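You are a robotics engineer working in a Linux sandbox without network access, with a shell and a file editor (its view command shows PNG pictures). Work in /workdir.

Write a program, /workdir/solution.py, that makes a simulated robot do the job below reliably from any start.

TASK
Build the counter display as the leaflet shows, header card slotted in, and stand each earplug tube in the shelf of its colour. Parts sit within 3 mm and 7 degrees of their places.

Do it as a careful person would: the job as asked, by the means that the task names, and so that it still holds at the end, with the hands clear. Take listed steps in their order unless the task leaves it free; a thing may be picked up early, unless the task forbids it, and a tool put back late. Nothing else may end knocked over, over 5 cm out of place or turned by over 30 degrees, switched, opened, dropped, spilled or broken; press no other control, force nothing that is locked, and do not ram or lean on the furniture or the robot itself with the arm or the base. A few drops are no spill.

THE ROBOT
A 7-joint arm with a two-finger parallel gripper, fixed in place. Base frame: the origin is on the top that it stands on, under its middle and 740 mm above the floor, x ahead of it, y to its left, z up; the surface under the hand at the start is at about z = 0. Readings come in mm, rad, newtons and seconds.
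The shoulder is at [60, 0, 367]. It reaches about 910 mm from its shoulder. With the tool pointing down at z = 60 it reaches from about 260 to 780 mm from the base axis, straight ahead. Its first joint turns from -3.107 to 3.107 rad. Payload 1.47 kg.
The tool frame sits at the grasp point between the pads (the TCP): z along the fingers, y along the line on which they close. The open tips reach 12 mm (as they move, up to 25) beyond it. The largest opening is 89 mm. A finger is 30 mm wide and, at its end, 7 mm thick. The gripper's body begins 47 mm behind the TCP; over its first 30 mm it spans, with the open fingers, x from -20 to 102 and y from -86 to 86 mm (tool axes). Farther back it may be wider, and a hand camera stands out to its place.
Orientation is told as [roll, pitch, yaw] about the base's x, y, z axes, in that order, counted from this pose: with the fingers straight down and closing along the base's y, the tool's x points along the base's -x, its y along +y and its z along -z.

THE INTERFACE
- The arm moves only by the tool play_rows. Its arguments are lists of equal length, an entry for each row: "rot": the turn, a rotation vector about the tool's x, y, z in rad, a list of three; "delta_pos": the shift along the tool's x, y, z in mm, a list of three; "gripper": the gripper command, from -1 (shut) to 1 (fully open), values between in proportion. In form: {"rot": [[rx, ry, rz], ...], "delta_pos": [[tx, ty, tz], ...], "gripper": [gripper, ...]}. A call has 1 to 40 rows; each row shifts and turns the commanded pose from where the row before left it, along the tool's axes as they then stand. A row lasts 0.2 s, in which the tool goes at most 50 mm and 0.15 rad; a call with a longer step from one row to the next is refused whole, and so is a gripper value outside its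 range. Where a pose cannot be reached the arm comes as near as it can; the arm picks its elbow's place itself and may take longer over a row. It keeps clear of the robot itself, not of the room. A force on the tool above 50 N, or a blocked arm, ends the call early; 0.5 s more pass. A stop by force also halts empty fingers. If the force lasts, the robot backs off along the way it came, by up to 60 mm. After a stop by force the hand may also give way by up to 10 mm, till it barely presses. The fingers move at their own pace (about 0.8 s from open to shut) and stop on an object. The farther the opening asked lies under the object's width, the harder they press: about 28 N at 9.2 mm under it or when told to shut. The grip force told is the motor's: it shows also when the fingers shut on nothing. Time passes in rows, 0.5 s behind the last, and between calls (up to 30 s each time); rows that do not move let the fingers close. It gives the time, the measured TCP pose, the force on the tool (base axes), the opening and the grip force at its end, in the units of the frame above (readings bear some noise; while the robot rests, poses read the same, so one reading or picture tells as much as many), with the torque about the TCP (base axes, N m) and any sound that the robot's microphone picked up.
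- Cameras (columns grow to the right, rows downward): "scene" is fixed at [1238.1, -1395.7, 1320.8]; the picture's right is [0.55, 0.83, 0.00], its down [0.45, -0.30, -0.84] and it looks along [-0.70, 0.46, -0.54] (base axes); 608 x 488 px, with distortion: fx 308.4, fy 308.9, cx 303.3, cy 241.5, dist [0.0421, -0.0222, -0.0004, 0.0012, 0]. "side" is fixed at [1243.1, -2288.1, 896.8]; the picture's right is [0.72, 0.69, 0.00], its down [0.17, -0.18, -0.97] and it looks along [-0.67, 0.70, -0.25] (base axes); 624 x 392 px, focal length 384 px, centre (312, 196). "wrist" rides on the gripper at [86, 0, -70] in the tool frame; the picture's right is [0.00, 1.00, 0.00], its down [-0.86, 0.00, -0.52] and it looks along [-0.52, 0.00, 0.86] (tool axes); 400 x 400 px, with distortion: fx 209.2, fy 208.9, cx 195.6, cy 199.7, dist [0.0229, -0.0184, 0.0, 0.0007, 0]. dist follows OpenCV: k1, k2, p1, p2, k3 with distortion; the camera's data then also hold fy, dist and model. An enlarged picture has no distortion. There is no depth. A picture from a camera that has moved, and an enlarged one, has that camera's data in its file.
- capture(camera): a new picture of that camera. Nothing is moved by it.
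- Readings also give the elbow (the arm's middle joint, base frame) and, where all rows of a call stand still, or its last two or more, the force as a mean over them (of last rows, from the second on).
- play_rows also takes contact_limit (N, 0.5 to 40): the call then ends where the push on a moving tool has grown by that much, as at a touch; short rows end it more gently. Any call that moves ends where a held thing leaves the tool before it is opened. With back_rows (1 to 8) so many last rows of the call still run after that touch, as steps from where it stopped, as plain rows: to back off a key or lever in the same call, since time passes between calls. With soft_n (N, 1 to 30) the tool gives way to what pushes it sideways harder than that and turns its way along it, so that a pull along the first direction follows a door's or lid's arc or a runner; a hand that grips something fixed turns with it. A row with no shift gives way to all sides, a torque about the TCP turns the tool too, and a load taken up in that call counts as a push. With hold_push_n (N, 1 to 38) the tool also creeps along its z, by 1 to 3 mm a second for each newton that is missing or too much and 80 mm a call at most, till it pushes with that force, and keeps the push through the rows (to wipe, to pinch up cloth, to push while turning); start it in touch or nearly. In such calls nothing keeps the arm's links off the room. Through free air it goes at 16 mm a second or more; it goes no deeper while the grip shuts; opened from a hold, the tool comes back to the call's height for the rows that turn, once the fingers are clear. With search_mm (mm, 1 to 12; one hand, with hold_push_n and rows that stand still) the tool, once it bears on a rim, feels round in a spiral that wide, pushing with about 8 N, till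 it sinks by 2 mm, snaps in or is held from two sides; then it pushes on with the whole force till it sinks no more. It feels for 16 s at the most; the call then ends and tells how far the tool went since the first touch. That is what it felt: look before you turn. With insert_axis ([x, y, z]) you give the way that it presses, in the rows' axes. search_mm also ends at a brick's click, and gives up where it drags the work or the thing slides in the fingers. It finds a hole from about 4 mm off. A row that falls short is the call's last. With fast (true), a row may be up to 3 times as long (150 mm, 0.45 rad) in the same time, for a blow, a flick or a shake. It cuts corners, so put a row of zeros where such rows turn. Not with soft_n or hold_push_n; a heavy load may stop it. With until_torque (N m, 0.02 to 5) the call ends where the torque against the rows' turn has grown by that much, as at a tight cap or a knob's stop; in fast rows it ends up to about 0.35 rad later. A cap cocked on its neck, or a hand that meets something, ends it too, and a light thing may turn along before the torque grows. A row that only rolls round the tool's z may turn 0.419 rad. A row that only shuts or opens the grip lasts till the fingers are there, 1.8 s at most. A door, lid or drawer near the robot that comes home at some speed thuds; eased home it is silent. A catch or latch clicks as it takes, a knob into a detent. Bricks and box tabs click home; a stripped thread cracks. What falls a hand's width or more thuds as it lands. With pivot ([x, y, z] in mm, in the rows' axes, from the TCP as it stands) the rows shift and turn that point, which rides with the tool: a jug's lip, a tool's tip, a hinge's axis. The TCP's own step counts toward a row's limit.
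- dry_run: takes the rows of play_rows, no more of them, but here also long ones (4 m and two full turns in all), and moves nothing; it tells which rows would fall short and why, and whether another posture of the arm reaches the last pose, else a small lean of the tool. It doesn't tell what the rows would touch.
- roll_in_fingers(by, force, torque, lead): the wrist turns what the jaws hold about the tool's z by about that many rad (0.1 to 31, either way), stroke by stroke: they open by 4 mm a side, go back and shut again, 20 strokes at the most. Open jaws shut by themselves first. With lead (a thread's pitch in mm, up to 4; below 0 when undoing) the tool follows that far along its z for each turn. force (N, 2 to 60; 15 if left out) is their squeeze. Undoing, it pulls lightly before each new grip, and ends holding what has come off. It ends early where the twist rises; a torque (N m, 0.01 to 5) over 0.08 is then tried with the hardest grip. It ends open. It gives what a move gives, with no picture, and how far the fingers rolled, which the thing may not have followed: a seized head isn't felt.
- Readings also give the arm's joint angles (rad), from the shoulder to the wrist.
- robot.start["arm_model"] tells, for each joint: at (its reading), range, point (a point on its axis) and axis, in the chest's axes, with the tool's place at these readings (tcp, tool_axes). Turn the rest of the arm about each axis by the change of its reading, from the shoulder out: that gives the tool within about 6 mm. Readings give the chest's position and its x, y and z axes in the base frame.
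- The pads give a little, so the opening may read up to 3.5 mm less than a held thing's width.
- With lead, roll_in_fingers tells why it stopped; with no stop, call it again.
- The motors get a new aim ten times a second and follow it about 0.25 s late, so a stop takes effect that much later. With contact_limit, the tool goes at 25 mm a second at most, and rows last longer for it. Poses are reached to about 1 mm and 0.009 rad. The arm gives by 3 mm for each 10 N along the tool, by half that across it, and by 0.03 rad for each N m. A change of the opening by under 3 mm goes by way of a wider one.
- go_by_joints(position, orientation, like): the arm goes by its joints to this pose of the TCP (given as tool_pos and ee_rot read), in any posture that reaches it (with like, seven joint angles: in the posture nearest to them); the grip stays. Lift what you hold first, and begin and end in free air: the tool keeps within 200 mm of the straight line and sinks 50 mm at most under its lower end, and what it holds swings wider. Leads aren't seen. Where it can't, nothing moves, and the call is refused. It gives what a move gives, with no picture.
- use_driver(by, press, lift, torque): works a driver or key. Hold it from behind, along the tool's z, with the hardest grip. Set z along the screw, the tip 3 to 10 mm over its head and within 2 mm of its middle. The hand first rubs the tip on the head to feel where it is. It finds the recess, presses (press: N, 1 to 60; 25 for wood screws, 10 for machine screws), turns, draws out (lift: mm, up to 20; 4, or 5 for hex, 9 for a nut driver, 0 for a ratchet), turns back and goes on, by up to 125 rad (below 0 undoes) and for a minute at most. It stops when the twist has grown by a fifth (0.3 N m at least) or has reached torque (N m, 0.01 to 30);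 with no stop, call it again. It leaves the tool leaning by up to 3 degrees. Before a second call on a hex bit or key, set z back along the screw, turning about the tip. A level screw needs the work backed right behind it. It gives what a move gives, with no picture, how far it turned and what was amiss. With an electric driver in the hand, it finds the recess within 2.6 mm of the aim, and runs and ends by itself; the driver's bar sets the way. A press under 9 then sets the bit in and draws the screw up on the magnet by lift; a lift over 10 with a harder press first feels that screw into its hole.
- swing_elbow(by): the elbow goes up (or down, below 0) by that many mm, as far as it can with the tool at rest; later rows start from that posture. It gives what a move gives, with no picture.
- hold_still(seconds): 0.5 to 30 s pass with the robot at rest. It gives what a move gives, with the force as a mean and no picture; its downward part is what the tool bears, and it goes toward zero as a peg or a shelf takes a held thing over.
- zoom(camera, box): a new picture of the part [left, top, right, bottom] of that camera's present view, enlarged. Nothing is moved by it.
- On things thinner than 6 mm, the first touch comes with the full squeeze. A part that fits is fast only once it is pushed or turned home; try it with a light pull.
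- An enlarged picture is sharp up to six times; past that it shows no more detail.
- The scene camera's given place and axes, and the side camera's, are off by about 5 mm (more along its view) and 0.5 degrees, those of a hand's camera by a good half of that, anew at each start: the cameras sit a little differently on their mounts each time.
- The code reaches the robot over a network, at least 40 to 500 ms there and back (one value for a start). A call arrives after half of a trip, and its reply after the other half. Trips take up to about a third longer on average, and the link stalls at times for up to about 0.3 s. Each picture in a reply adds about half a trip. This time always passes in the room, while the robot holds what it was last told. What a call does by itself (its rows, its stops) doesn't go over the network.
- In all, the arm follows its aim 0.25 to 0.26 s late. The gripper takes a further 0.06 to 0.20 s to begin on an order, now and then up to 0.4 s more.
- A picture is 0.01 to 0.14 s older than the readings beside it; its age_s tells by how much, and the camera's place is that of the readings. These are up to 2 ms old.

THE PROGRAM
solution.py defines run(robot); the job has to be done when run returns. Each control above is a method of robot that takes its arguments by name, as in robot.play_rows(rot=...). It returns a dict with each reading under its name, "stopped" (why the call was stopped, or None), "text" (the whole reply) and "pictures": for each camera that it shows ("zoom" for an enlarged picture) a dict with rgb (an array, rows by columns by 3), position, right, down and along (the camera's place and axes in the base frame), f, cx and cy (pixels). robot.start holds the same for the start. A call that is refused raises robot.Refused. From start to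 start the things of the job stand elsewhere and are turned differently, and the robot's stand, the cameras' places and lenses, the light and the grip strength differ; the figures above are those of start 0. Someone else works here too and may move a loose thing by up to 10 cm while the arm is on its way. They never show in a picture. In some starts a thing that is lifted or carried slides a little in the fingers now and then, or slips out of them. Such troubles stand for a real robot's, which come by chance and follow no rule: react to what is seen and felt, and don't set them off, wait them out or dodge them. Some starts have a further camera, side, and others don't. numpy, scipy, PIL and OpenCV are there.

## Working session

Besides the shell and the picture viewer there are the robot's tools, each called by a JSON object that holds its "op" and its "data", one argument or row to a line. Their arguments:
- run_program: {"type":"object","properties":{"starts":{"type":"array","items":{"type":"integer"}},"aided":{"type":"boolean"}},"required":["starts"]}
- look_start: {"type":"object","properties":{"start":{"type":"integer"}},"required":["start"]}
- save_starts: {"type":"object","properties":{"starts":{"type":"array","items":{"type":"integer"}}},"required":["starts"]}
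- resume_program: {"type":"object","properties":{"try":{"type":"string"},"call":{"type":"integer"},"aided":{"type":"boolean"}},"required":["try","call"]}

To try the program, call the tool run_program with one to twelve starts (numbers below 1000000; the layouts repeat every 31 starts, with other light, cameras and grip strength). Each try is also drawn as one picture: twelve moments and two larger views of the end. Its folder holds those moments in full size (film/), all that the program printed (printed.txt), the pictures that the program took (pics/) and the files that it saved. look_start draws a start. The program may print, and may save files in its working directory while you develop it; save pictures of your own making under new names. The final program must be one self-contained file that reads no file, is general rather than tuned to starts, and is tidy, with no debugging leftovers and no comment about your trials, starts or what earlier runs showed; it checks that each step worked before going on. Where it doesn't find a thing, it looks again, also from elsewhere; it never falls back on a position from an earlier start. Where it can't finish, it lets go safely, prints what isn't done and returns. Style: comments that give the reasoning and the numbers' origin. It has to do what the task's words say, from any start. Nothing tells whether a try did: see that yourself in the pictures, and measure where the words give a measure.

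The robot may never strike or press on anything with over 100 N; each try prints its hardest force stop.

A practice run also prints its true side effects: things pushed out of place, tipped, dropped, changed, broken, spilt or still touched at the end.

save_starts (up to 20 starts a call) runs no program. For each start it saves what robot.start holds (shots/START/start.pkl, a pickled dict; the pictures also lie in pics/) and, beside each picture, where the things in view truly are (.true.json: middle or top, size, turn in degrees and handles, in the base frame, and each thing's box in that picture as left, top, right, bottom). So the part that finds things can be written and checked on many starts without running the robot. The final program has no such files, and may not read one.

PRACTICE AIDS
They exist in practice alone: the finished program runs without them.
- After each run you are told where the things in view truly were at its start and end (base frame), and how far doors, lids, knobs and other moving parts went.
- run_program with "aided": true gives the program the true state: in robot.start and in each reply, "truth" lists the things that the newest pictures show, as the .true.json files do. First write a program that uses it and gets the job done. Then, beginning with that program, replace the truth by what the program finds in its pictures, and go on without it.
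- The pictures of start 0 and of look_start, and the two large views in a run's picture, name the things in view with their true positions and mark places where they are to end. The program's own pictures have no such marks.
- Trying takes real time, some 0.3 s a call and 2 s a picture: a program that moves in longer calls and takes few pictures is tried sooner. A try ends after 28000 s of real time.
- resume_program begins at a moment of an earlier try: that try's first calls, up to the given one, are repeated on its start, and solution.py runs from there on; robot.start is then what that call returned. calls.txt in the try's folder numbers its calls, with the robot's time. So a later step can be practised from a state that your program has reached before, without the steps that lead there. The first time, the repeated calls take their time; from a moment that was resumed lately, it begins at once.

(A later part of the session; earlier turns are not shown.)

```bash
cd /workdir && cat src/g_plan.py
```

```text
# ---------------------------------------------------------------------------
# Ways to hold each part and to put it down.  A hold is the tool's pose in the part's frame.
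# In a square hold the pads come down parallel to the part; from any other hold, in which
# the pads turn the part as they close, it is only put down again, somewhere handier.
# ---------------------------------------------------------------------------
Hold = collections.namedtuple("Hold", "tool width square")
Holds = collections.namedtuple("Holds", "tools costs width span")  # span: the width that open fingers must clear
SLACKS = (13.0, 8.0)  # by how much the fingers open wider than that: as a rule, and where it is tight


def pad_tips(width):
    return np.array([(x, y, tip_reach(width)) for x in (-15, 15) for y in (-width / 2, width / 2)])


def squared(tool, middle):
    """What becomes of a hold when the pads close; `middle` is a point midway between the gripped faces."""
    grip, closing = apply(tool, (0, 0, 18)), tool[:3, 1]
    k = np.abs(closing).argmax()
    grip[k] = middle[k]
    return pose(grip, turning(closing, np.eye(3)[k] * np.sign(closing[k])) @ tool[:3, :3]) @ pose((0, 0, -18))


def on_face(face, width, x, tilt, depth, roll=0.0):
    """The tool comes down on a face and closes along its y; the higher finger gets `depth` below it."""
    axes = tool_axes(0, tilt, roll)
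    tips = pad_tips(width) @ axes.T
    higher = max(tips[0::2, 2].min(), tips[1::2, 2].min())
    return face @ pose((x - tips[:, 0].mean(), -tips[:, 1].mean(), -depth - higher), axes)


def face_holds(kind, faces, width, xs, tilts, depths, rolls=(0.0,), cost=0.0, offset=0.0):
    """Those of all combinations in which only the pads touch the part.  Deep and central ones are best.

    With an offset the hand keeps that far to the side to which it is rolled, and the pads draw the part over."""
    options = list(itertools.product(faces, xs, tilts, depths, rolls))
    tools = np.array([on_face(face, width, *rest) @ pose(-offset * np.sign(rest[-1]) * EY) for face, *rest in options])
    costs = np.array([cost + (x / 40) ** 2 + ((depths[0] - depth) / 6) ** 2 + abs(roll)
                      for _, x, _, depth, roll in options])
    span = width + 2.0 * any(rolls) + 2.4 * offset
    free = np.min([hand_boxes(span + slack).clearance(tools, kind.boxes, 3) for slack in SLACKS], 0) > 0.9
    return Holds(tools[free], costs[free], width, span)


def face(middle, normal, along):
    return pose(middle, np.column_stack([along, np.cross(normal, along), normal]))


def flanks(kind, middle, along):
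    """The two faces of a side or the card round a point, each with the hand either way round."""
    half = kind.corners[-1] @ kind.normal
    return [face(middle + way * half * kind.normal, way * kind.normal, heading * along)
            for way in (1, -1) for heading in (-1, 1)]


def tube_holds(skew=0.0):
    """At any angle to its axis, with the pads' middle or, where the floor is near, with their tips.

    The pads grip from `low` upward, which as a rule leaves the lower end free for the hole."""
    tools, costs, line, tip = [], [], np.arange(-70, 70, 0.5), tip_reach(18)
    for tilt in sorted({*range(-24, 25, 2), -9, -7, 7, 9}) * np.array(0.1):
        axes = tool_axes(0, tilt)
        way = np.sign(axes[0, 2])
        shifts = [] if skew else [-axes[0, 2] * (tip - 12)]
        if abs(tilt) > 0.5:
            shifts += [way * (beyond - (way * pad_tips(18) @ axes[0]).max()) for beyond in (6.5, 4.5)]
        for (i, x), low, angle in itertools.product(enumerate(shifts), (0, 6, -8, -21), {skew, -skew}):
            axis = np.column_stack([np.full_like(line, -x), 0 * line, line]) @ axes
            gripped = line[(np.abs(axis[:, 0]) < 15) & (np.abs(axis[:, 2] - tip + 19) < 19)]
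            length = min(np.ptp(gripped), TUBE_HALF - low)
            grip = pose((0, 0, low + length / 2))
            tools.append(grip @ pose(axes=turn(EX * angle)) @ inv(grip) @ pose((x, 0, low - gripped.min()), axes))
            by_the_very_tips = 0 < i == len(shifts) - 1
            costs.append(max(0, 20 - length) / 12 + abs(low) / 20 + 0.3 * by_the_very_tips
                         + (3 + 2 * skew) * bool(skew))
    return Holds(np.array(tools), np.array(costs), 18.0, 18 / np.cos(skew) + 30 * np.tan(skew))


TILTS = (0, 0.15, -0.15, 0.3, -0.3, 0.45, -0.45, 0.6, -0.6, 0.8, -0.8)
STEEP = (0, 0.35, -0.35, 0.6, -0.6, 0.8, -0.8, 0.95, -0.95)
SHELF_TOP, SHELF_BOTTOM = (face(way * SHELF_HALF * EZ, way * EZ, EX) for way in (1, -1))
SHELF_EDGES = [face(way * SHELF_HALF * EY, way * EY, EX) for way in (1, -1)]
TOP_STEP = face((0, 17, 74), EZ, -EY)
POSTS, THIRD_TABS = (flanks(Side, (0, y, z), EZ) for y, z in ((57, 104), (43.5, 72)))
FIRST_TABS, SECOND_TABS = (flanks(Side, (0, y, z), EY) for y, z in ((-46, 19), (-8, 31.5)))
CARD_FACES, CARD_WINGS = flanks(Card, (0, 0, 40), EX), flanks(Card, (72, 0, 45), EX) + flanks(Card, (-72, 0, 45), EX)
CARD_ENDS = [face((95 * way, 0, 45), way * EX, heading * EZ) for way in (1, -1) for heading in (1, -1)]
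TUBE_FLANKS = [face((TUBE_RADIUS, 0, 3.5), EX, heading * EY) for heading in (1, -1)]
HOLDS = {
    # A side is taken over its top step, above its centre of mass, with the camera looking along the steps.
    # If it has fallen flat, it is taken across its post, aslant, so that it can be stood up; or, only
    # to bring it into the open, between its foot and a tab.
    Side: [face_holds(Side, [TOP_STEP], 5, (0, -8), (0, 0.15, -0.15, 0.3, 0.45, -0.45, 0.7), (18, 14)),
           face_holds(Side, POSTS, 16, (0, 6, -6), STEEP, (9, 5), cost=2),
           face_holds(Side, THIRD_TABS, 43, (0, 4, -4), STEEP, (9, 5), cost=2),
           face_holds(Side, FIRST_TABS, 38, (0, 5, -5, 10, -10), TILTS[:9], (9, 5), cost=3),
           face_holds(Side, SECOND_TABS, 63, (0, 5, -5, 10, -10), TILTS[:9], (9, 5), cost=3)],
    # A card that has fallen flat is taken across its height, stood on end in its holder, and taken by that end.
    Card: [face_holds(Card, [face((0, 0, 80), EZ, way * EX) for way in (1, -1)], 3, (0, 45, -45), TILTS, (24,)),
           face_holds(Card, CARD_ENDS, 3, (0, 20, -20), STEEP, (30,), cost=2),
           face_holds(Card, CARD_FACES, 80, (0, 25, -25), STEEP, (12, 7, 3.2), cost=1),
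           face_holds(Card, CARD_WINGS, 70, (0, 6, -6), STEEP, (12, 7, 3.2), cost=1)],
    Shelf: [face_holds(Shelf, [SHELF_TOP], 34, (0, 22, -22, 45, -45, 66, -66), TILTS, (12, 9, 6, 3)),
            face_holds(Shelf, [SHELF_BOTTOM], 34, (0, 30, -30, 60, -60), STEEP, (13, 8), cost=2),
            face_holds(Shelf, SHELF_EDGES, 15, (0, 30, -30, 60, -60), TILTS[:7], (20, 12), cost=2),
            face_holds(Shelf, [SHELF_TOP, SHELF_BOTTOM], 34, (0, 30, -30, 60, -60), TILTS[:9], (9, 6, 3),
                       (0.1, -0.1, 0.2, -0.2, 0.28, -0.28, 0.4, -0.4), cost=3),
            face_holds(Shelf, [SHELF_TOP, SHELF_BOTTOM], 34, (0, 30, -30), TILTS[:5], (7, 5, 3),
                       (0.2, -0.2, 0.3, -0.3, 0.4, -0.4, 0.48, -0.48, 0.56, -0.56), cost=5, offset=6)],
    # A tube that lies along something is taken by its two ends: 47 mm apart, or 54 with the ring.
    Tube: [tube_holds(), tube_holds(0.3), tube_holds(0.55),
           face_holds(Tube, TUBE_FLANKS, 54, (0, 5, -5, 9, -9), [0], (15, 12.5), cost=4)._replace(width=50.0)]}

# A way to put a thing down: its poses in the board's frame, the height of what bears it, what it costs to get
# on from there, the hold that has to be free for that, and how near to its full depth it has to get.
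Lie = collections.namedtuple("Lie", "poses height cost onward within")
OPEN_SPOTS = ((BOARD_TOP, grid([-300, -210, 150, 185, 220, 255, 290], np.arange(-55, 111, 33)).reshape(-1, 2)),
              (0.0, [(x, -185) for x in range(-100, 301, 50)]))


def lies(kind, axes, cost, onward=None, spots=OPEN_SPOTS, yaws=np.arange(12) * np.pi / 6, sunk=0.0):
    corners = kind.corners @ axes.T
    under = pose(-np.append((corners.min(0) + corners.max(0))[:2] / 2, corners[:, 2].min() + sunk), axes)
    return [Lie(np.array([level(x, y, yaw, height) @ under for x, y in places for yaw in yaws]), height, cost, onward,
                sunk / 2 or np.inf) for height, places in spots]


def side_lies(way):
    """Flat, so that a slanting grasp across its post can stand it up."""
    onward = Hold(on_face(POSTS[1 - way], 16, 0, 0.8, 5), 16, True)
    on_plinth = PLINTH_TOP, [(x, 0) for x in (-25, 0, 25)]
    return lies(Side, turn(-way * EY * np.pi / 2), 6, onward, (*OPEN_SPOTS, on_plinth))


def card_lies(way):
    """On end in one of the holders, or flat."""
    on_end, onward = turn(way * EY * np.pi / 2), Hold(on_face(CARD_FACES[1 - way], 80, 0, 0.95, 3.2), 80, True)
    in_side_holders = 21.0, grid(SIDE_HOLDERS_X, (-25, 0, 25)).reshape(-1, 2)
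    return (lies(Card, on_end, 5, None, [(23.0, [CARD_HOLDER])], (0, np.pi), 12)
            + lies(Card, on_end, 7, None, [in_side_holders], (-np.pi / 2, np.pi / 2), 10)
            + lies(Card, turn(way * EX * np.pi / 2), 14, onward))


def shelf_lies(way):
    """A shelf on its edge is let go at a slant and settles flat; one on its face is turned over by way of its end."""
    onward = Hold(on_face(SHELF_TOP, 34, 0, way * 0.8, 12), 34, True)
    return lies(Shelf, turn(way * EX * 0.6), 4) + lies(Shelf, turn(way * EY * np.pi / 2), 5, onward)


def tube_lies(way):
    """Laid down so that a slanting grasp from its cap's end can stand it up."""
    return lies(Tube, turn(way * EY * np.pi / 2), 5, Hold(pose((-22 * way, 0, 22), tool_axes(0, 0.7 * way)), 18, True))


LIES = {Side: side_lies(1) + side_lies(-1), Card: card_lies(1) + card_lies(-1),
        Shelf: lies(Shelf, np.eye(3), 0) + shelf_lies(1) + shelf_lies(-1)
        + lies(Shelf, turn(EX * np.pi), 12, Hold(on_face(SHELF_BOTTOM, 34, 0, 0.8, 13), 34, True)),
        Tube: lies(Tube, np.eye(3), 0) + tube_lies(1) + tube_lies(-1)}

# ---------------------------------------------------------------------------
# What stands where, and which grasps and places are free
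# ---------------------------------------------------------------------------
BACK_OFF, LIFT = 55.0, 35.0  # from a grasp along the fingers, which clears every part; straight up
PUTTING_DOWN = 4.0           # the cost of a second grasp, where a tool that leans by 1 rad costs 1
Grasp = collections.namedtuple("Grasp", "frame approach hold opening cost")
Place = collections.namedtuple("Place", "pose final within")


def backed(tools, by=BACK_OFF):
    return tools @ pose((0, 0, -by))


class World:
    def __init__(self, kinematics, board):
        self.kinematics, self.board, self.plinth = kinematics, board, board
        self.leaflet = board @ level(0, 175, 0)  # it stands behind the board; this does until it has been seen
        self.sides, self.shelves, self.tubes, self.parts = [Side("wood"), Side("wood")], [], [], []
        self.card = Card("navy")
        self.failed = []  # the tool's poses in grasps and insertions that came to nothing

    def follow(self, leaflet, order):
        """Takes the shelves' order from the leaflet."""
        self.leaflet = leaflet
        for thing, T in zip(self.sides + [self.card], self.holders(self.sides[0]) + self.holders(self.card)):
            thing.pose = T
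        self.shelves = [Shelf(colour) for colour in order]
        self.tubes = [Tube(colour) for colour in order[::-1] for _ in HOLES_X]  # the top shelf first
        self.parts = self.sides + self.shelves + [self.card]

    def holders(self, plate):
        """How the sides or the card stand in the holders that are fixed to the board."""
        places = [CARD_HOLDER] if plate is self.card else [(x, 0) for x in SIDE_HOLDERS_X]
        return [self.board @ level(*place, 0, BOARD_TOP) for place in places]

    def shift(self, board, plinth):
        """What stands on the board or the plinth goes along with it."""
        for thing in self.parts + self.tubes:
            if thing.placed:
                thing.pose = plinth @ inv(self.plinth) @ thing.pose
            elif thing.pose is not None and self.height_at(thing.pose[:3, 3]):
                thing.pose = board @ inv(self.board) @ thing.pose
        self.board, self.plinth = board, plinth

    def height_at(self, point):
        """Of the table, the board or the plinth."""
        x, y, _ = np.abs(apply(inv(self.board), point))
        return max([0.0] + [box[5] for box in (BOARD, PLINTH) if x < box[1] and y < box[3]])

    @property
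    def floor(self):
        return TABLE + Boxes.of(BOARD).at(self.board)

    def solids(self, *without, leaflet=True):
        """Everything that stands on the table or the board."""
        boxes = ROBOT_BOXES + (FITTINGS + WALL).at(self.board)
        if leaflet:
            boxes += LEAFLET_BOXES.at(self.leaflet)
        for thing in self.parts + self.tubes:
            if thing.pose is not None and thing not in without:
                boxes += thing.boxes.at(thing.pose)
        return boxes

    def hiding(self, *without, leaflet=True):
        return self.solids(*without, leaflet=leaflet) + Boxes.of(BOARD).at(self.board)

    def resting(self, thing, T):
        """The nearest pose in which the thing rests squarely on what is under it."""
        middle, T = apply(T, thing.marks.mean(0)), thing.alike(T)[0]
        k = np.abs(T[2, :3]).argmax()
        T = pose(middle, turning(T[:3, k] * np.sign(T[2, k]), EZ) @ T[:3, :3]) @ pose(-thing.marks.mean(0))
        return raised(T, self.height_at(middle) - apply(T, thing.corners)[:, 2].min())

    def match(self, search, guesses, reach):
        """The pose that fits the edges best; one that rests squarely unless it fits clearly worse."""
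        def sunk(poses):
            depths = self.floor.distance(placed(poses, search.thing.corners[::1 + len(search.thing.corners) // 20]))
            return 3 * np.minimum(depths.min((1, 2)) + 2, 0) ** 2

        free = search.best(guesses, reach, penalty=sunk)
        square = search.best(self.resting(search.thing, free.pose), reach + 2, FLAT)
        # A slight tilt lasts only if something props the thing up.
        unpropped = apart(search.thing, free.pose, square.pose) < 10 and (
            square.share > free.share or search.thing.boxes.clearance([raised(square.pose, 1)], search.hiding)[0] > -2)
        return square if square.score > (0.6 if unpropped else 0.88) * free.score else free

    def seat(self, part):
        """Where a side, a shelf or the card belongs, by the leaflet."""
        if part is self.card:
            return self.plinth @ level(0, FORK_Y, 0, SLOT_FLOOR + FORK_FLOOR - NOTCH_TOP)
        if part in self.sides:
            return self.plinth @ level((SLOT_X, -SLOT_X)[self.sides.index(part)], 0, 0, SLOT_FLOOR)
        y, z = STEPS[self.shelves.index(part)]
        return self.plinth @ level(0, y, 0, SLOT_FLOOR + z + SHELF_HALF[2])

    def seats(self, thing):
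        """All free poses in which the thing is in its place, and what each costs."""
        if thing in self.tubes:
            shelf = next(shelf for shelf in self.shelves if shelf.colour == thing.colour)
            seats = [shelf.pose @ pose((x, 0, SHELF_HALF[2] - HOLE_DEPTH + TUBE_HALF)) for x in HOLES_X]
        else:
            seats = [self.seat(part) for part in (self.sides if thing in self.sides else [thing])]
        others = [other.pose for other in self.parts + self.tubes
                  if type(other) is type(thing) and other is not thing and other.pose is not None]
        free = [seat for seat in seats if all(gap(seat, T)[0] > 15 for T in others)]
        seats = np.reshape([thing.alike(seat) for seat in free], (-1, 4, 4))
        # The harder place is filled first: the farther slot, and the hole that would be left between two tubes.
        if thing in self.sides:
            ease = -np.linalg.norm(seats[:, :2, 3], axis=1) / 50
        else:
            ease = np.abs(apply(inv(self.plinth), seats[:, :3, 3])[:, 0]) / 60
        return seats, ease - ease.min(initial=np.inf)

    def loose(self):
        return [thing for thing in self.parts + self.tubes if not thing.placed and thing.pose is not None]

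    def in_the_way(self, part):
        """Loose things that stand where the part goes, or that the finished display would shut in."""
        display = sum((other.boxes.at(self.seat(other)) for other in self.parts), NOTHING)
        for thing in self.loose():
            room = thing.boxes.clearance([thing.pose], display, 100)[0]
            if thing is not part and room < 100:
                solids = self.solids(*self.parts, *self.tubes) + display
                if room < 8 or (thing in self.tubes and self.grasp_costs(thing, HOLDS[Tube][0], solids)[1].min() > 2):
                    yield thing

    def room_round(self, thing, poses, height, enough):
        """How far the thing, in each of these poses, stays from all that rises above the height at which it rests."""
        solids = self.hiding(thing)
        taller = solids.corners()[..., 2].max(1) > height + 0.5
        return thing.boxes.clearance(poses, Boxes(solids.poses[taller], solids.halves[taller]), enough)

    def spots(self, thing, ways):
        """For each way to put the thing down, the best free poses and what each costs."""
        spots = []
        for lie in ways:
            poses = self.board @ lie.poses
            room = self.room_round(thing, poses, lie.height, 60)
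            costs = lie.cost + ((np.linalg.norm(poses[:, :2, 3], axis=1) - 520) / 250) ** 2 + (60 - room) / 30
            poses, costs = poses[room > 18], costs[room > 18]
            if lie.onward:
                tool, width, _ = lie.onward
                costs += self.rate(poses @ tool, width, width + SLACKS[0], self.solids(thing)) / 2
            best = np.argsort(costs)[:min(100, np.isfinite(costs).sum())]
            spots.append((lie, poses[best], costs[best] + PUTTING_DOWN * (1 + thing.put_downs / 2)))
        return spots

    def rate(self, tools, width, opening, solids, above=LIFT, steepest=1.05):
        """The cost of opening or shutting the fingers at each tool pose; infinite if it can't be done.

        A pose that has failed before costs extra, so that another way gets its turn."""
        cost = np.arccos(np.clip(-tools[:, 2, 2], -1, 1)) ** 2
        cost[cost > steepest ** 2] = np.inf
        for failed in self.failed:
            cost += 2 * np.exp(-(((tools - failed)[:, :3] / [0.4, 0.4, 0.4, 12]) ** 2).sum((1, 2)))
        for poses, gape in ((tools, width), (tools, opening), (backed(tools, 25), opening), (backed(tools), opening),
                            (raised(tools, above), width)):
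            if len(left := np.flatnonzero(np.isfinite(cost))):
                hand = hand_boxes(min(gape, FULL_OPENING))
                # The tips may just touch what is under them, but nothing beside them.
                room = hand.clearance(raised(poses[left], 2), solids + ROBOT_BOXES.grown(10), 8)
                height = hand.clearance(poses[left], self.floor + solids, 1.5)
                tightness = (8 - room) ** 2 / 60 + 2 * (1.5 - height)
                cost[left] += np.where((room > 1.5) & (height > -0.5), tightness, np.inf)
        for poses in (tools, backed(tools), raised(tools, above)):
            if len(left := np.flatnonzero(np.isfinite(cost))):
                q, reached = self.kinematics.inverse(poses[left])
                cost[left] += np.where(reached, self.kinematics.strain(q), np.inf)
        return cost

    def best_place(self, thing, hold, seats, spots, solids, limit=np.inf):
        """The cheapest place for a thing in this hold and its cost, or None if none is under the limit."""
        opening, best = hold.width + SLACKS[-1], None
        if hold.square and seats:
            tools = seats[0] @ hold.tool
            costs = self.rate(tools, hold.width, opening, solids, thing.depth + 25, thing.steepest)
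            costs += seats[1] + 1.5 * (1 - tools[:, 2, 2] ** 2)
            if costs.min(initial=np.inf) < limit:
                best, limit = Place(seats[0][costs.argmin()], True, thing.seated_within), costs.min()
        for lie, poses, prices in spots() if limit > PUTTING_DOWN else ():
            for drop in (0, 4, 8):  # the fingers may reach below the thing
                cheap = prices + drop / 4 < limit
                released = raised(poses[cheap], drop)
                costs = self.rate(released @ hold.tool, hold.width, opening, solids) + prices[cheap] + drop / 4
                if costs.min(initial=np.inf) < limit:
                    best, limit = Place(released[costs.argmin()], False, lie.within), costs.min()
                    break
        return best, limit

    def grasp_costs(self, thing, holds, solids):
        """The best opening and the cost for each of the thing's frames and each hold."""
        frames, openings = thing.alike(thing.pose), np.minimum(holds.span + np.array(SLACKS), FULL_OPENING)
        tools = (frames[:, None] @ holds.tools).reshape(-1, 4, 4)
        costs = np.array([self.rate(tools, holds.width, opening, solids) + 0.4 * tight
                          for tight, opening in enumerate(openings)])
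        costs = costs.reshape(len(openings), len(frames), -1) + holds.costs
        return openings[costs.argmin(0)], costs.min(0)

    def plan(self, thing, aside=False, without=()):
        """The grasp that is cheapest together with the place that it allows, or None."""
        solids, frames, best, least = self.solids(thing, *without), thing.alike(thing.pose), None, np.inf
        seats = None if aside else self.seats(thing)
        spots = functools.cache(lambda: self.spots(thing, LIES[type(thing)]))
        for holds in HOLDS[type(thing)]:
            square = holds.span == holds.width
            if holds.costs.min() + PUTTING_DOWN * (not square) >= least:
                continue
            openings, costs = self.grasp_costs(thing, holds, solids)
            for h in np.argsort(costs.min(0))[:120]:
                f, tool = costs[:, h].argmin(), holds.tools[h]
                if costs[f, h] >= least:
                    break
                hold = Hold(tool if square else squared(tool, np.zeros(3)), holds.width, square)
                place, cost = self.best_place(thing, hold, seats, spots, solids, least - costs[f, h])
                if place:
                    least = costs[f, h] + cost
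                    best = Grasp(frames[f], tool, hold, openings[f, h], least)
        return best

    def plan_drag(self, thing):
        """For a flat thing that can't be grasped: how the shut fingertips bear on its middle, and by what shift
        they draw it nearer or away from its neighbours; or None."""
        heights, solids = apply(thing.pose, thing.corners)[:, 2], self.solids(thing)
        if np.ptp(heights) > 17:  # it leans, or it is a tube and would roll
            return None
        middle = np.append(apply(thing.pose, thing.inside.mean(0))[:2], heights.max())
        shifts = np.array([(x, y, 0) for length in (25, 45, 70) for x, y in circle(length, 16)])
        ways = np.linspace(0 * shifts, shifts, 6)
        poses = np.array([shifted(thing.pose, way) for way in ways.reshape(-1, 3)])
        room = self.room_round(thing, poses, self.height_at(middle), 30).reshape(6, -1)
        ease = room - np.maximum(np.linalg.norm((middle + ways)[..., :2], axis=2) - 780, 0)  # 780: the upright reach
        gains = (ease[-1] - ease[0]) * (room.min(0) > np.minimum(room[0], 4) - 0.5)
        leaning = [tool_axes(heading, tilt) for heading in np.arange(24) * np.pi / 12 for tilt in (0.4, 0.6, 0.8, 1.0)]
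        tools = np.array([pose(middle - min(pad_tips(0) @ R.T, key=lambda tip: tip[2]), R) for R in leaning])
        at_first = self.rate(tools, 0, 0, solids)
        for shift in shifts[np.argsort(-gains)[:np.sum(gains > 10)]]:
            costs = at_first + self.rate(shifted(tools, shift), 0, 0, solids)
            if costs.min() < np.inf:
                return tools[costs.argmin()], shift
        return None
```

```bash
cd /workdir && cat src/h_work.py; cat src/f_find.py
```

```text
# ---------------------------------------------------------------------------
# Moving about and looking
# ---------------------------------------------------------------------------
ALOFT = 280.0  # above the leaflet, which is the tallest thing; a move by the joints may sink by 50 mm


class Scout:
    """Takes the hand from place to place and keeps the world up to date from what it sees."""

    def __init__(self, robot):
        self.robot, self.arm = robot, Arm(robot)
        self.raw = robot.start["pictures"]["wrist"]
        self.lens = Lens(self.raw, self.arm.tool)
        self.world, self.surveys = None, 0
        self.held, self.hold = None, None  # the thing in the fingers, and how it sits there

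    def moving_boxes(self):
        """The hand and what it holds, in the tool's frame, with room for that to slide by 15 mm."""
        boxes = hand_boxes(self.arm.opening)
        for slide in (0, 15) if self.held else ():
            boxes += self.held.boxes.at(pose(slide * EZ) @ inv(self.hold.tool))
        return boxes

    def obstacles(self):
        """Before the board is known, anything may stand on the table."""
        return self.world.solids(self.held) + self.world.floor if self.world else ROBOT_BOXES + TABLE.grown(200)

    def ghosts(self):
        """A lost part may still be about where it was."""
        parts = self.world.parts if self.world else ()
        return sum((part.boxes.at(part.last) for part in parts if part.pose is None and part.last is not None), NOTHING)

    def room(self, tools, enough):
        """How far the hand and its load stay from everything, for each of the tool's poses."""
        return self.moving_boxes().clearance(tools, self.obstacles(), enough)

    def ladder(self, T, q):
        """Poses and postures above this one, as far up as the way is free; the high ones lie nearer mid-reach."""
        heights = np.array([0, 25, 55, 90, 140, 200])
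        inward = unit(T[:3, 3] * [1, 1, 0]) * np.clip(480 - np.hypot(*T[:2, 3]), -100, 100) / 400
        rungs = np.array([shifted(T, h * EZ + max(0, h - 90) * inward) for h in heights])
        postures = np.tile(q, (len(rungs), 1))
        reached = self.arm.kinematics.solve(rungs, postures, np.arange(len(rungs)), WITHOUT_SWING)
        room = self.room(rungs, 2.5)
        free = np.logical_and.accumulate(reached & (room > room[0] - 1.5) | (heights == 0))
        return heights[free], rungs[free], postures[free]

    def travel(self, target):
        """Straight up, over by the joints and straight down, no higher than is needed to pass everything by 15 mm."""
        arm, kinematics = self.arm, self.arm.kinematics
        (goal,), (reached,) = kinematics.inverse(target)
        if not reached:
            raise NoWay("a pose is out of reach")
        moving, obstacles, most = self.moving_boxes(), self.obstacles() + self.ghosts(), 1.0
        (rises, up, starts), (falls, down, ends) = self.ladder(arm.aim, arm.joints), self.ladder(target, goal)
        for pair in sorted(np.ndindex(len(up), len(down)), key=lambda pair: rises[pair[0]] + falls[pair[1]]):
            a, b = starts[pair[0]], ends[pair[1]]
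            way = kinematics.forward(np.linspace(a, b, 3 + int(np.abs(b - a).max() / 0.03)))[0]
            if (room := moving.clearance(way, obstacles, 15).min()) > most:
                most, (i, j) = room, pair
            if most >= 15:
                break
        if most == 1.0:
            if arm.aim[2, 3] > ALOFT:
                raise NoWay("there is no free way")
            self.rise()
            return self.travel(target)
        if i:
            arm.glide(*up[1:i + 1])
        try:  # short stretches keep the arm's own way close to the one that was checked
            stretches = int(np.ceil(np.abs((ends[j] - arm.joints) / STRETCH).max()))
            for q in np.linspace(arm.joints, ends[j], 1 + stretches)[1:-1]:
                arm.jump(kinematics.forward(q[None])[0][0], q)
        except NoWay:  # high up, the arm may as well choose its own way
            if min(arm.aim[2, 3], down[j, 2, 3]) < ALOFT + 50:
                raise
        arm.jump(down[j], ends[j])
        if j:
            arm.glide(*down[j - 1::-1])

    def rise(self):
        """Out of an awkward posture: as far up as the arm gets, and then into an easy one above everything."""
        arm = self.arm
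        arm.move(raised(arm.aim, max(0, ALOFT + 20 - arm.aim[2, 3])), step=5, contact_limit=10)
        bearing = np.arctan2(arm.aim[1, 3], arm.aim[0, 3])
        easy = level(0, 0, bearing) @ pose((450, 0, 350), tool_axes(0))
        arm.jump(easy, arm.kinematics.inverse(easy)[0][0])

    def picture(self, around=None):
        """The wrist camera's whole view or, enlarged, the part around some points."""
        self.arm.play([], rest=1)  # a picture may be older than the last move
        size = np.array(self.raw["rgb"].shape[1::-1])
        low, high = np.zeros(2), size
        if around is not None:
            local = apply(inv(self.arm.tool @ self.lens.mount), around)
            pixels = local[:, :2] / np.maximum(local[:, 2:], 1) * self.raw["f"] + [self.raw["cx"], self.raw["cy"]]
            pixels = np.clip(pixels, 0, size)
            width = np.clip(np.ptp(pixels, axis=0).max() + 50, 100, size.min())
            low = np.clip((pixels.min(0) + pixels.max(0) - width) / 2, 0, size - width)
            high = low + width
        reply = self.robot.zoom(camera="wrist", box=[int(v) for v in (*low, *high)])
        return Picture(reply["pictures"]["zoom"], self.lens, self.arm.tool, self.arm.opening)

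    def view(self, camera, target, headings=None, around=None):
        """A picture of the target from about the given place, or None if the hand can't get there."""
        headings = np.arange(16) * np.pi / 8 if headings is None else headings
        axes = np.array([tool_axes(heading, tilt) for heading in headings for tilt in np.arange(-0.3, 1.01, 0.13)])
        outward = unit(camera * [1, 1, 0]) * np.sign(480 - np.hypot(*camera[:2]))
        obstacles = self.obstacles() + self.ghosts() + ROBOT_BOXES.grown(10)
        for shift in range(0, 200, 30):  # towards mid-reach, till the arm gets there
            tools = np.array([pose(camera + shift * outward - R @ self.lens.mount[:3, 3], R) for R in axes])
            # The fingers fill the lower part of the picture, so the target is put above its middle.
            seen = unit(np.array([apply(inv(tool @ self.lens.mount), target) for tool in tools]))
            off = np.arccos(np.clip(seen @ unit(np.array([0, -0.25, 1])), -1, 1))
            q, reached = self.arm.kinematics.inverse(tools)
            free = self.moving_boxes().clearance(tools, obstacles, 18) >= 18
            cost = np.where(reached & free & (off < 0.35) & (q[:, 3] > 0.6) & (q[:, 3] < 3.05),
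                            3 * off + np.abs(q[:, 2]) + 0.15 * np.abs(q - self.arm.joints).sum(1), np.inf)
            if cost.min() < np.inf:
                try:
                    self.travel(tools[cost.argmin()])
                    return self.picture(around)
                except NoWay:
                    continue
        return None

    def views(self, board, pairs, **options):
        """Pictures for pairs of a camera's place and a target in the board's frame."""
        pictures = [self.view(apply(board, camera), apply(board, target), **options) for camera, target in pairs]
        return [picture for picture in pictures if picture]

    def overview(self, board, shift=0.0):
        """Two rows of places above the board, from which everything is seen from several sides."""
        places = ((330, -170), (330, 70), (140, 70), (140, -170), (-60, -170), (-60, 70), (-260, 70), (-220, -60))
        return self.views(board, [((x + shift, y + shift / 2, 390), (0.95 * x, 0.5 * y - 20, 0)) for x, y in places])

    def get_bearings(self):
        """Finds the board, measures the camera's mounting on it, reads the leaflet and finds the loose things."""
        self.arm.open_to(FULL_OPENING)
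        self.arm.move(shifted(self.arm.aim, max(0, 400 - self.arm.aim[2, 3]) * EZ))
        pictures, board = [], None
        for bearings in ((0.7, 0.0, -0.7), (-1.4, -0.35, 0.35, 1.4), (2.1, -2.1)):
            for bearing in bearings:
                outlook = pose((60 + 330 * np.cos(bearing), 330 * np.sin(bearing), 400), tool_axes(bearing, 0.5))
                try:
                    self.travel(outlook)
                except NoWay:  # the arm may start with its elbow far out; rows leave the elbow to the arm
                    self.arm.move(outlook)
                pictures.append(self.picture())
            self.lens.balance(pictures)
            board = find_board(pictures)
            if board is not None:
                break
        else:
            raise Failed("the board was not found")
        self.world = world = World(self.arm.kinematics, board)
        pictures += self.overview(board)
        # The mounting error turns with the hand, so views of the plinth from four sides show it.
        close = []
        for heading in np.arange(-1, 3) * np.pi / 2:
            close += self.views(board, [((20 + 90 * np.cos(heading), -50 + 70 * np.sin(heading), 300), (20, -60, 20))],
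                                headings=turn_of(board)[2] + heading + np.array([-0.3, 0, 0.3]),
                                around=apply(board, block(-130, 170, -140, 90, 11, 27)))
        world.board = world.plinth = fit(pictures + close, BOARD_SHAPES + PLINTH_SHAPES, board, SLIDING, (10, 5, 3, 2),
                                         ROBOT_BOXES, (4, 4, 6, 0.008, 0.008, 0.008), 4).pose
        self.check_plinth(close, world.hiding())
        for shift in (50, -50, None):
            hiding = world.hiding(leaflet=False)
            leaflet = find_leaflet(pictures, world.board, hiding)
            order = leaflet is not None and read_order(pictures, leaflet, hiding)
            if order:
                world.follow(leaflet, order)
                return self.locate(pictures)
            if shift:
                pictures += self.views(world.board, [((x + shift, -40, 330), (x, 230, 70)) for x in (-90, 90)])
        raise Failed("the leaflet could not be read")

    def survey(self):
        """Looks everything over anew, each time from somewhat other places."""
        self.surveys += 1
        self.arm.open_to(FULL_OPENING)
        pictures = self.overview(self.world.board, (45, 0, -45)[self.surveys % 3])
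        if len(pictures) < 3:
            raise Failed("the hand can't get over the board")
        self.check_plinth(pictures, self.world.hiding(), 2.5)
        self.locate(pictures)

    def locate(self, pictures):
        """Confirms that each loose thing is where it is thought to be, and seeks those that aren't."""
        world = self.world
        for thing in world.loose():
            if not still_there(pictures, thing, world.hiding(thing)):
                thing.lose()
        lost = [plate for plate in world.sides + [world.card] if plate.pose is None]
        for plate in lost:
            plate.pose = self.find_plate(plate, pictures)
        loose = [thing for thing in world.shelves + world.tubes if thing.pose is None]
        space = grid(np.arange(-480, 520, 7.0), np.arange(-330, 290, 7.0), np.arange(6, 150, 8.0)).reshape(-1, 3)
        search = ColourSearch(pictures, world.hiding(), apply(world.board, space))
        for drawing in DRAWINGS[:2] + [STEP_DRAWINGS]:
            search.explain(apply(world.leaflet, drawing))
        for thing in world.shelves + world.tubes + [world.card]:
            if thing.pose is not None:
                search.explain(apply(thing.pose, thing.corners), COLOURS.index(thing.colour.replace("navy", "blue")))
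        for thing in loose:
            thing.pose = search.find(thing, world.match)
        for thing in lost + loose:
            if thing.pose is not None and (thing.pose[2, 2] < 0.9999 or thing.last is not None):
                self.look_closely(thing)

    def find_plate(self, plate, pictures):
        """Seeks a side or the card by its edges: where it was or may stand, toppled from there, and lying near by."""
        world, random = self.world, np.random.default_rng(self.surveys)
        hiding = world.hiding()
        for other in world.sides:  # so that one side isn't taken for the other
            hiding += NOTHING if other.pose is None else other.boxes.at(other.pose).grown(6)
        search = EdgeSearch(pictures, plate, hiding)
        search.ignore((world.hiding() + SLOTS.at(world.board)).corners())
        votes = [2 * picture.feature(plate.colour) - 1 for picture in pictures]

        def off_colour(poses):  # the right colour all over counts as much as 300 mm of edge, which a true match has
            points = placed(poses, plate.inside[::3])
            return -300 * agreement(seen_values(pictures, search.covers, votes, points)).mean(1)

        standing = (plate.last, *world.holders(plate), *world.seats(plate)[0])
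        fits = [search.best(tipped(plate, T, 4, 0.2, random), 4.0) for T in standing]
        for spread in (18, 40):
            fits.append(search.best(tipped(plate, plate.last, spread, 1.5, random), 7.0, penalty=off_colour))
        for spread in (50, 110):
            fits.append(search.best(tumbled(plate, spread, random), 7.0, penalty=off_colour))
        if not (fits := [seen for seen in fits if plausible(search, seen)]):
            return None
        T = max(fits, key=lambda seen: seen.score).pose
        turned_round = plate is world.card and T[:3, 0] @ plate.last[:3, 0] < 0
        return T @ pose(axes=turn(EZ * np.pi * turned_round))  # the card topples without turning round

    def look_closely(self, thing):
        """For a thing that leans or has fallen: its exact pose, and on which side its cap or its holes are."""
        middle, height = apply(thing.pose, thing.marks.mean(0)), 150 + np.ptp(thing.corners, axis=0).max() / 2
        pictures = [self.view(middle + (*offset, height), middle, around=apply(thing.pose, thing.corners))
                    for offset in circle(75, 3)]
        if pictures := [picture for picture in pictures if picture]:
            search = EdgeSearch(pictures, thing, self.world.hiding(thing))
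            fits = [self.world.match(search, T, 5.0) for T in thing.lookalikes(thing.pose)]
            seen = max(fits, key=lambda seen: seen.score)
            thing.pose = seen.pose if plausible(search, seen) else None

    def check_plinth(self, pictures, hiding, noise=0.0):
        """The board can slide on the table, and the plinth has some play between its corner blocks."""
        world, leeway = self.world, (3, 3, 0.1, 1e-4, 1e-4, 0.01)
        board = fit(pictures, BOARD_SHAPES, world.board, leeway, (5, 3, 1.5), hiding)
        plinth = fit(pictures, PLINTH_SHAPES, world.plinth, leeway, (5, 3, 1.5), hiding)
        world.shift(board.pose if board.share > 0.5 and gap(board.pose, world.board)[0] > noise + 1 else world.board,
                    plinth.pose if plinth.share > 0.4 and gap(plinth.pose, world.plinth)[0] > noise else world.plinth)


# ---------------------------------------------------------------------------
# Finding things in sets of pictures
# ---------------------------------------------------------------------------
SLIDING = (20, 20, 0.1, 1e-4, 1e-4, 0.1)  # the leeway of a thing that lies flat


def seen_values(pictures, covers, images, points):
    """Each picture's value at the points, 0 where they are hidden or out of view."""
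    values = []
    for picture, cover, image in zip(pictures, covers, images):
        pixels, depth = picture.project(points)
        column, row = (np.clip(pixels[..., i] + 0.5, 0, cover.shape[1 - i] - 1).astype(int) for i in (0, 1))
        seen = (np.abs(pixels[..., 0] - column) < 1) & (np.abs(pixels[..., 1] - row) < 1) & (depth > 15)
        seen &= cover[row, column] > depth - 3
        values.append(image[row, column] * (seen if image.ndim == 2 else seen[..., None]))
    return values


def agreement(values):
    """From -1 to 1: how well the pictures that have a say agree; a lone one counts for little."""
    return sum(values) / (sum(np.abs(v) for v in values) + 1.2)


def find_board(pictures):
    """Slides the board's plan, wood with grey racks on it, over a map of where wood is seen."""
    cell, span = 6.0, np.arange(-1020, 1021, 6.0)
    points = grid(span, span, [BOARD_TOP])[:, :, 0]
    images = [(2 * p.feature("wood") - 1) * (1 - sum(p.feature(c) for c in COLOURS)) for p in pictures]
    wood = agreement(seen_values(pictures, [p.depths(ROBOT_BOXES) for p in pictures], images, points))
    window, best = grid(*[np.arange(-70, 71) * cell] * 2, [BOARD_TOP - 1])[:, :, 0], (0.0, None)
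    for yaw in np.radians(np.arange(-180, 180, 4)):
        local = window @ turn(EZ * yaw)
        edge = Boxes.of(BOARD).distance(local)[..., 0]
        plan = np.where(edge < 0, 1.0, np.where(edge < 30, -2.0, 0.0))
        plan[(Boxes.of(*RACKS).distance(local + 5 * EZ) < 0).any(-1)] = -4.0
        match = cv2.filter2D(wood, -1, plan / np.abs(plan).sum(), borderType=cv2.BORDER_CONSTANT)
        if match.max() > best[0]:
            best = match.max(), level(*points.reshape(-1, 3)[match.argmax(), :2], yaw)
    if best[0] < 0.15:  # a perfect match would give 1
        return None
    board = fit(pictures, BOARD_SHAPES, best[1], SLIDING, (25, 15, 8, 5), ROBOT_BOXES, spacing=6)
    return board.pose if board.share > 0.2 else None


def find_leaflet(pictures, board, hiding):
    """Seeks the leaflet behind the board by its three darkest drawings."""
    inner = np.vstack([d.mean(0) + share * (d[::2] - d.mean(0)) for d in DRAWINGS for share in (0.3, 0.75)])
    outer = np.vstack([d.mean(0) + 1.35 * (d[::2] - d.mean(0)) for d in DRAWINGS])
    guesses = np.array([board @ level(*g) for g in grid(
        np.arange(-180, 181, 9), np.arange(130, 281, 7), np.arange(-0.24, 0.25, 0.08)).reshape(-1, 3)])
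    front = [p for p in pictures if apply(inv(board @ level(0, 175, 0) @ SHEET), p.camera[:3, 3])[2] > 120]
    covers = [p.depths(hiding) for p in front]
    images = [np.clip(4 * (p.light - ndimage.maximum_filter(p.light, 45)) + 1.6, -1, 1) for p in front]

    def paper(points):
        return agreement(seen_values(front, covers, images, placed(guesses, points))).mean(1)

    if not front:
        return None
    guess = guesses[(paper(outer) - paper(inner)).argmax()]
    leaflet = fit(front, [("dark", d) for d in DRAWINGS], guess, SLIDING, (12, 8, 4, 3), hiding, spacing=4)
    return leaflet.pose if leaflet.share > 0.4 else None


def read_order(pictures, leaflet, hiding):
    """The shelves' colours from front to back, as the leaflet's view from above shows them."""
    rows = apply(leaflet @ SHEET, grid(np.arange(68, 135, 4.0), DRAWN_ROWS, [0.0])[:, :, 0])
    images = [np.stack([p.feature(c) for c in COLOURS], -1) for p in pictures]
    counts = sum(seen_values(pictures, [p.depths(hiding) for p in pictures], images, rows)).sum(0)
    order = [COLOURS[i] for i in counts.argmax(1)]
    return order if len(set(order)) == 3 and (counts.max(1) > 0.6 * counts.sum(1) + 2).all() else None


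class ColourSearch:
    """Finds shelves and tubes as the places that show their colour from every direction."""

    def __init__(self, pictures, hiding, space):
        self.pictures, self.hiding = pictures, hiding
        self.covers = [p.depths(hiding) for p in pictures]
        self.votes = []
        for picture in pictures:
            colours = np.stack([picture.feature(c) for c in COLOURS], -1)
            # A pixel of another part's colour has no say: that part may stand in front.
            otherwise = np.where(colours.max(2, keepdims=True) > 0.5, 0, -1)
            self.votes.append(np.where(colours > 0.5, 1, otherwise).astype(np.int8))
        self.space = space[self.score(space).max(1) > 0.2]
        self.random = np.random.default_rng(0)

    def score(self, points, channel=slice(None)):
        return agreement(seen_values(self.pictures, self.covers, [v[..., channel] for v in self.votes], points))

    def explain(self, corners, channel=slice(None)):
        """Colour inside this solid's outline is accounted for and points to nothing else."""
        for picture, vote in zip(self.pictures, self.votes):
            pixels, depth = picture.project(corners)
            if depth.min() > 15:
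                mask = np.zeros(vote.shape[:2], np.uint8)
                cv2.fillConvexPoly(mask, cv2.convexHull(pixels.round().astype(np.int32)), 1)
                mask = cv2.dilate(mask, np.ones((5, 5))) > 0
                vote[mask, channel] = np.minimum(vote[mask, channel], 0)

    def guesses(self, thing):
        """Poses in which the thing would fill a patch of its colour, by a random search; none if there is no patch."""
        channel, count = COLOURS.index(thing.colour), 3000
        seeds = self.space[self.score(self.space, channel) > 0.3]
        if len(seeds) < 3:
            return []
        poses = np.tile(np.eye(4), (count, 1, 1))
        poses[:, :3, :3] = (turn(np.outer(self.random.uniform(0, 2 * np.pi, count), EZ))
                            @ turn(np.outer(self.random.choice(thing.rests, count), EY)))
        poses[:, :3, 3] = self.random.choice(seeds, count)
        for spread in (8, 6, 5, 4, 3, 2, 1.5, 1, 0):
            points = placed(poses, thing.inside)
            scores = np.where(points[..., 2] > 0, self.score(points, channel), -1).mean(1)
            poses = np.repeat(poses[np.argsort(-scores)[:int(5 + 5 * spread)]], 16, 0)
            noise = self.random.normal(0, 0.6 * spread, (len(poses), 6))
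            noise[::16] = 0
            poses[:, :3, :3] = poses[:, :3, :3] @ turn(noise[:, 3:] / np.maximum(thing.sway, 20))
            poses[:, :3, 3] += noise[:, :3]
        if scores.max() <= 0.25:
            return []
        # The patch may be too high, since nothing is seen from below, and cut short by something of its colour.
        return [guess for T in poses[::16] for sunk, along in itertools.product((0, 5, 10), (0, -8, 8, -16, 16))
                for guess in thing.lookalikes(shifted(T, along * T[:3, :3] @ thing.length - sunk * EZ))]

    def find(self, thing, match):
        """The thing's pose or None.  `match` fits its edges; a patch that is something else is passed over."""
        edges = EdgeSearch(self.pictures, thing, self.hiding)
        for _ in range(4):
            if not (guesses := self.guesses(thing)):
                break
            seen = match(edges, guesses, 4.0)
            real = plausible(edges, seen)
            self.explain(apply(seen.pose if real else guesses[0], thing.corners), COLOURS.index(thing.colour))
            if real:
                return seen.pose
        # A shelf that has been stood on its end may show too little colour for a patch: its edges have to tell.
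        if isinstance(thing, Shelf) and thing.last is not None:
            if plausible(edges, seen := match(edges, thing.last, 6.0)):
                return seen.pose
        return None


def tipped(plate, T, spread, most, random):
    """Random poses in which a side or the card has shifted from T and tipped over its lower edge by up to `most`."""
    count = int(2500 * spread * np.sqrt(most))
    foot = np.append(apply(T, plate.marks).mean(0)[:2], apply(T, plate.corners)[:, 2].min())
    tips = np.outer(random.uniform(-most, most, count), unit(np.cross(T[:3, :3] @ plate.normal, EZ)))
    shifts, turns = spread * random.normal(size=(2, count, 3))
    return moved(moved(T, 0, tips, foot), shifts * [1, 1, 0.2], turns * [0.003, 0.003, 0.01], foot)


def tumbled(plate, spread, random, count=100000):
    """Random poses in which a side or the card lies about flat, near where it was last known to be."""
    middle = plate.marks.mean(0)
    faces_up = np.array([pose(axes=turning(plate.normal, way * EZ)) @ pose(-middle) for way in (1, -1)])
    poses = faces_up[random.integers(2, size=count)]
    leans = 0.12 * random.standard_cauchy((count, 1)) * unit(random.normal(size=(count, 3)) * [1, 1, 0])
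    for turns in (np.outer(random.uniform(0, 2 * np.pi, count), EZ), leans):
        poses = moved(poses, 0, turns, np.zeros(3))
    poses[:, :2, 3] += apply(plate.last, middle)[:2] + random.normal(0, spread, (count, 2))
    poses[:, 2, 3] += random.uniform(0, PLINTH_TOP, count) - placed(poses, plate.corners)[..., 2].min(1)
    return poses


def apart(thing, A, B):
    """How far the thing moves from the one pose to the other."""
    return np.linalg.norm(apply(A, thing.marks) - apply(B, thing.marks), axis=1).max()


def plausible(search, seen):
    """What is real shows its edges and its colour, and rests on something without being sunk in it."""
    thing, solids = search.thing, search.hiding + TABLE
    points, middle = apply(seen.pose, thing.edges[:, :3]), apply(seen.pose, thing.marks.mean(0))
    return (seen.share > 0.6 * thing.sure and points[:, 2].min() > -5
            and solids.distance(points).min() < 7 and solids.distance(middle).min() > -2
            and shows_colour(search.pictures, thing, seen, search.hiding))


def still_there(pictures, thing, hiding):
    """Whether its edges and its colour show within 3.5 mm, which is two pixels in a survey's pictures."""
    seen = EdgeSearch(pictures, thing, hiding).best(thing.pose, 2.5, FLAT)
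    return (seen.share > thing.faint and apart(thing, seen.pose, thing.pose) < 3.5
            and shows_colour(pictures, thing, seen, hiding))


def shows_colour(pictures, thing, seen, hiding):
    """Painted faces that are seen at a glance look brownish, so less will do where the edges leave no doubt."""
    certain = thing.colour in COLOURS and seen.share > 1.3 * thing.sure
    return coloured_share(pictures, thing, seen.pose, hiding) > (0.2 if certain else 0.45)


def coloured_share(pictures, thing, T, hiding):
    """How much of what should be seen of the thing shows its colour; a plate that is seen edgeways shows none."""
    if isinstance(thing, (Side, Card)):
        pictures = [p for p in pictures if abs(unit(apply(inv(T), p.camera[:3, 3])) @ thing.normal) > 0.2] or pictures
    covers, points = [p.depths(hiding) for p in pictures], apply(T, thing.inside)
    seen = sum(seen_values(pictures, covers, [np.ones(p.light.shape) for p in pictures], points)).sum()
    coloured = sum(seen_values(pictures, covers, [p.feature(thing.colour) for p in pictures], points)).sum()
    return coloured / seen if seen else 1.0
```

```bash
cd /workdir && cp solution.py v/solution_031.py && rm -rf src_031 && cp -r src src_031 && grep -n -i -E "truth|sabot|MODE|debug|open\(|\.pkl" solution.py | head
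```

```text
124:    """The arm's model from robot.start, for many poses at once."""
127:        model, chest = start["arm_model"], np.array(start["chest position"], float)
128:        self.zero, self.limits = np.array(model["at"]), np.array(model["range"])
129:        self.points, self.axes = np.array(model["point"]) + chest, unit(np.array(model["axis"]))
130:        self.tool = pose(np.array(model["tcp"]) + chest,
131:                         Rotation.from_matrix(np.array(model["tool_axes"]).T).as_matrix())
```

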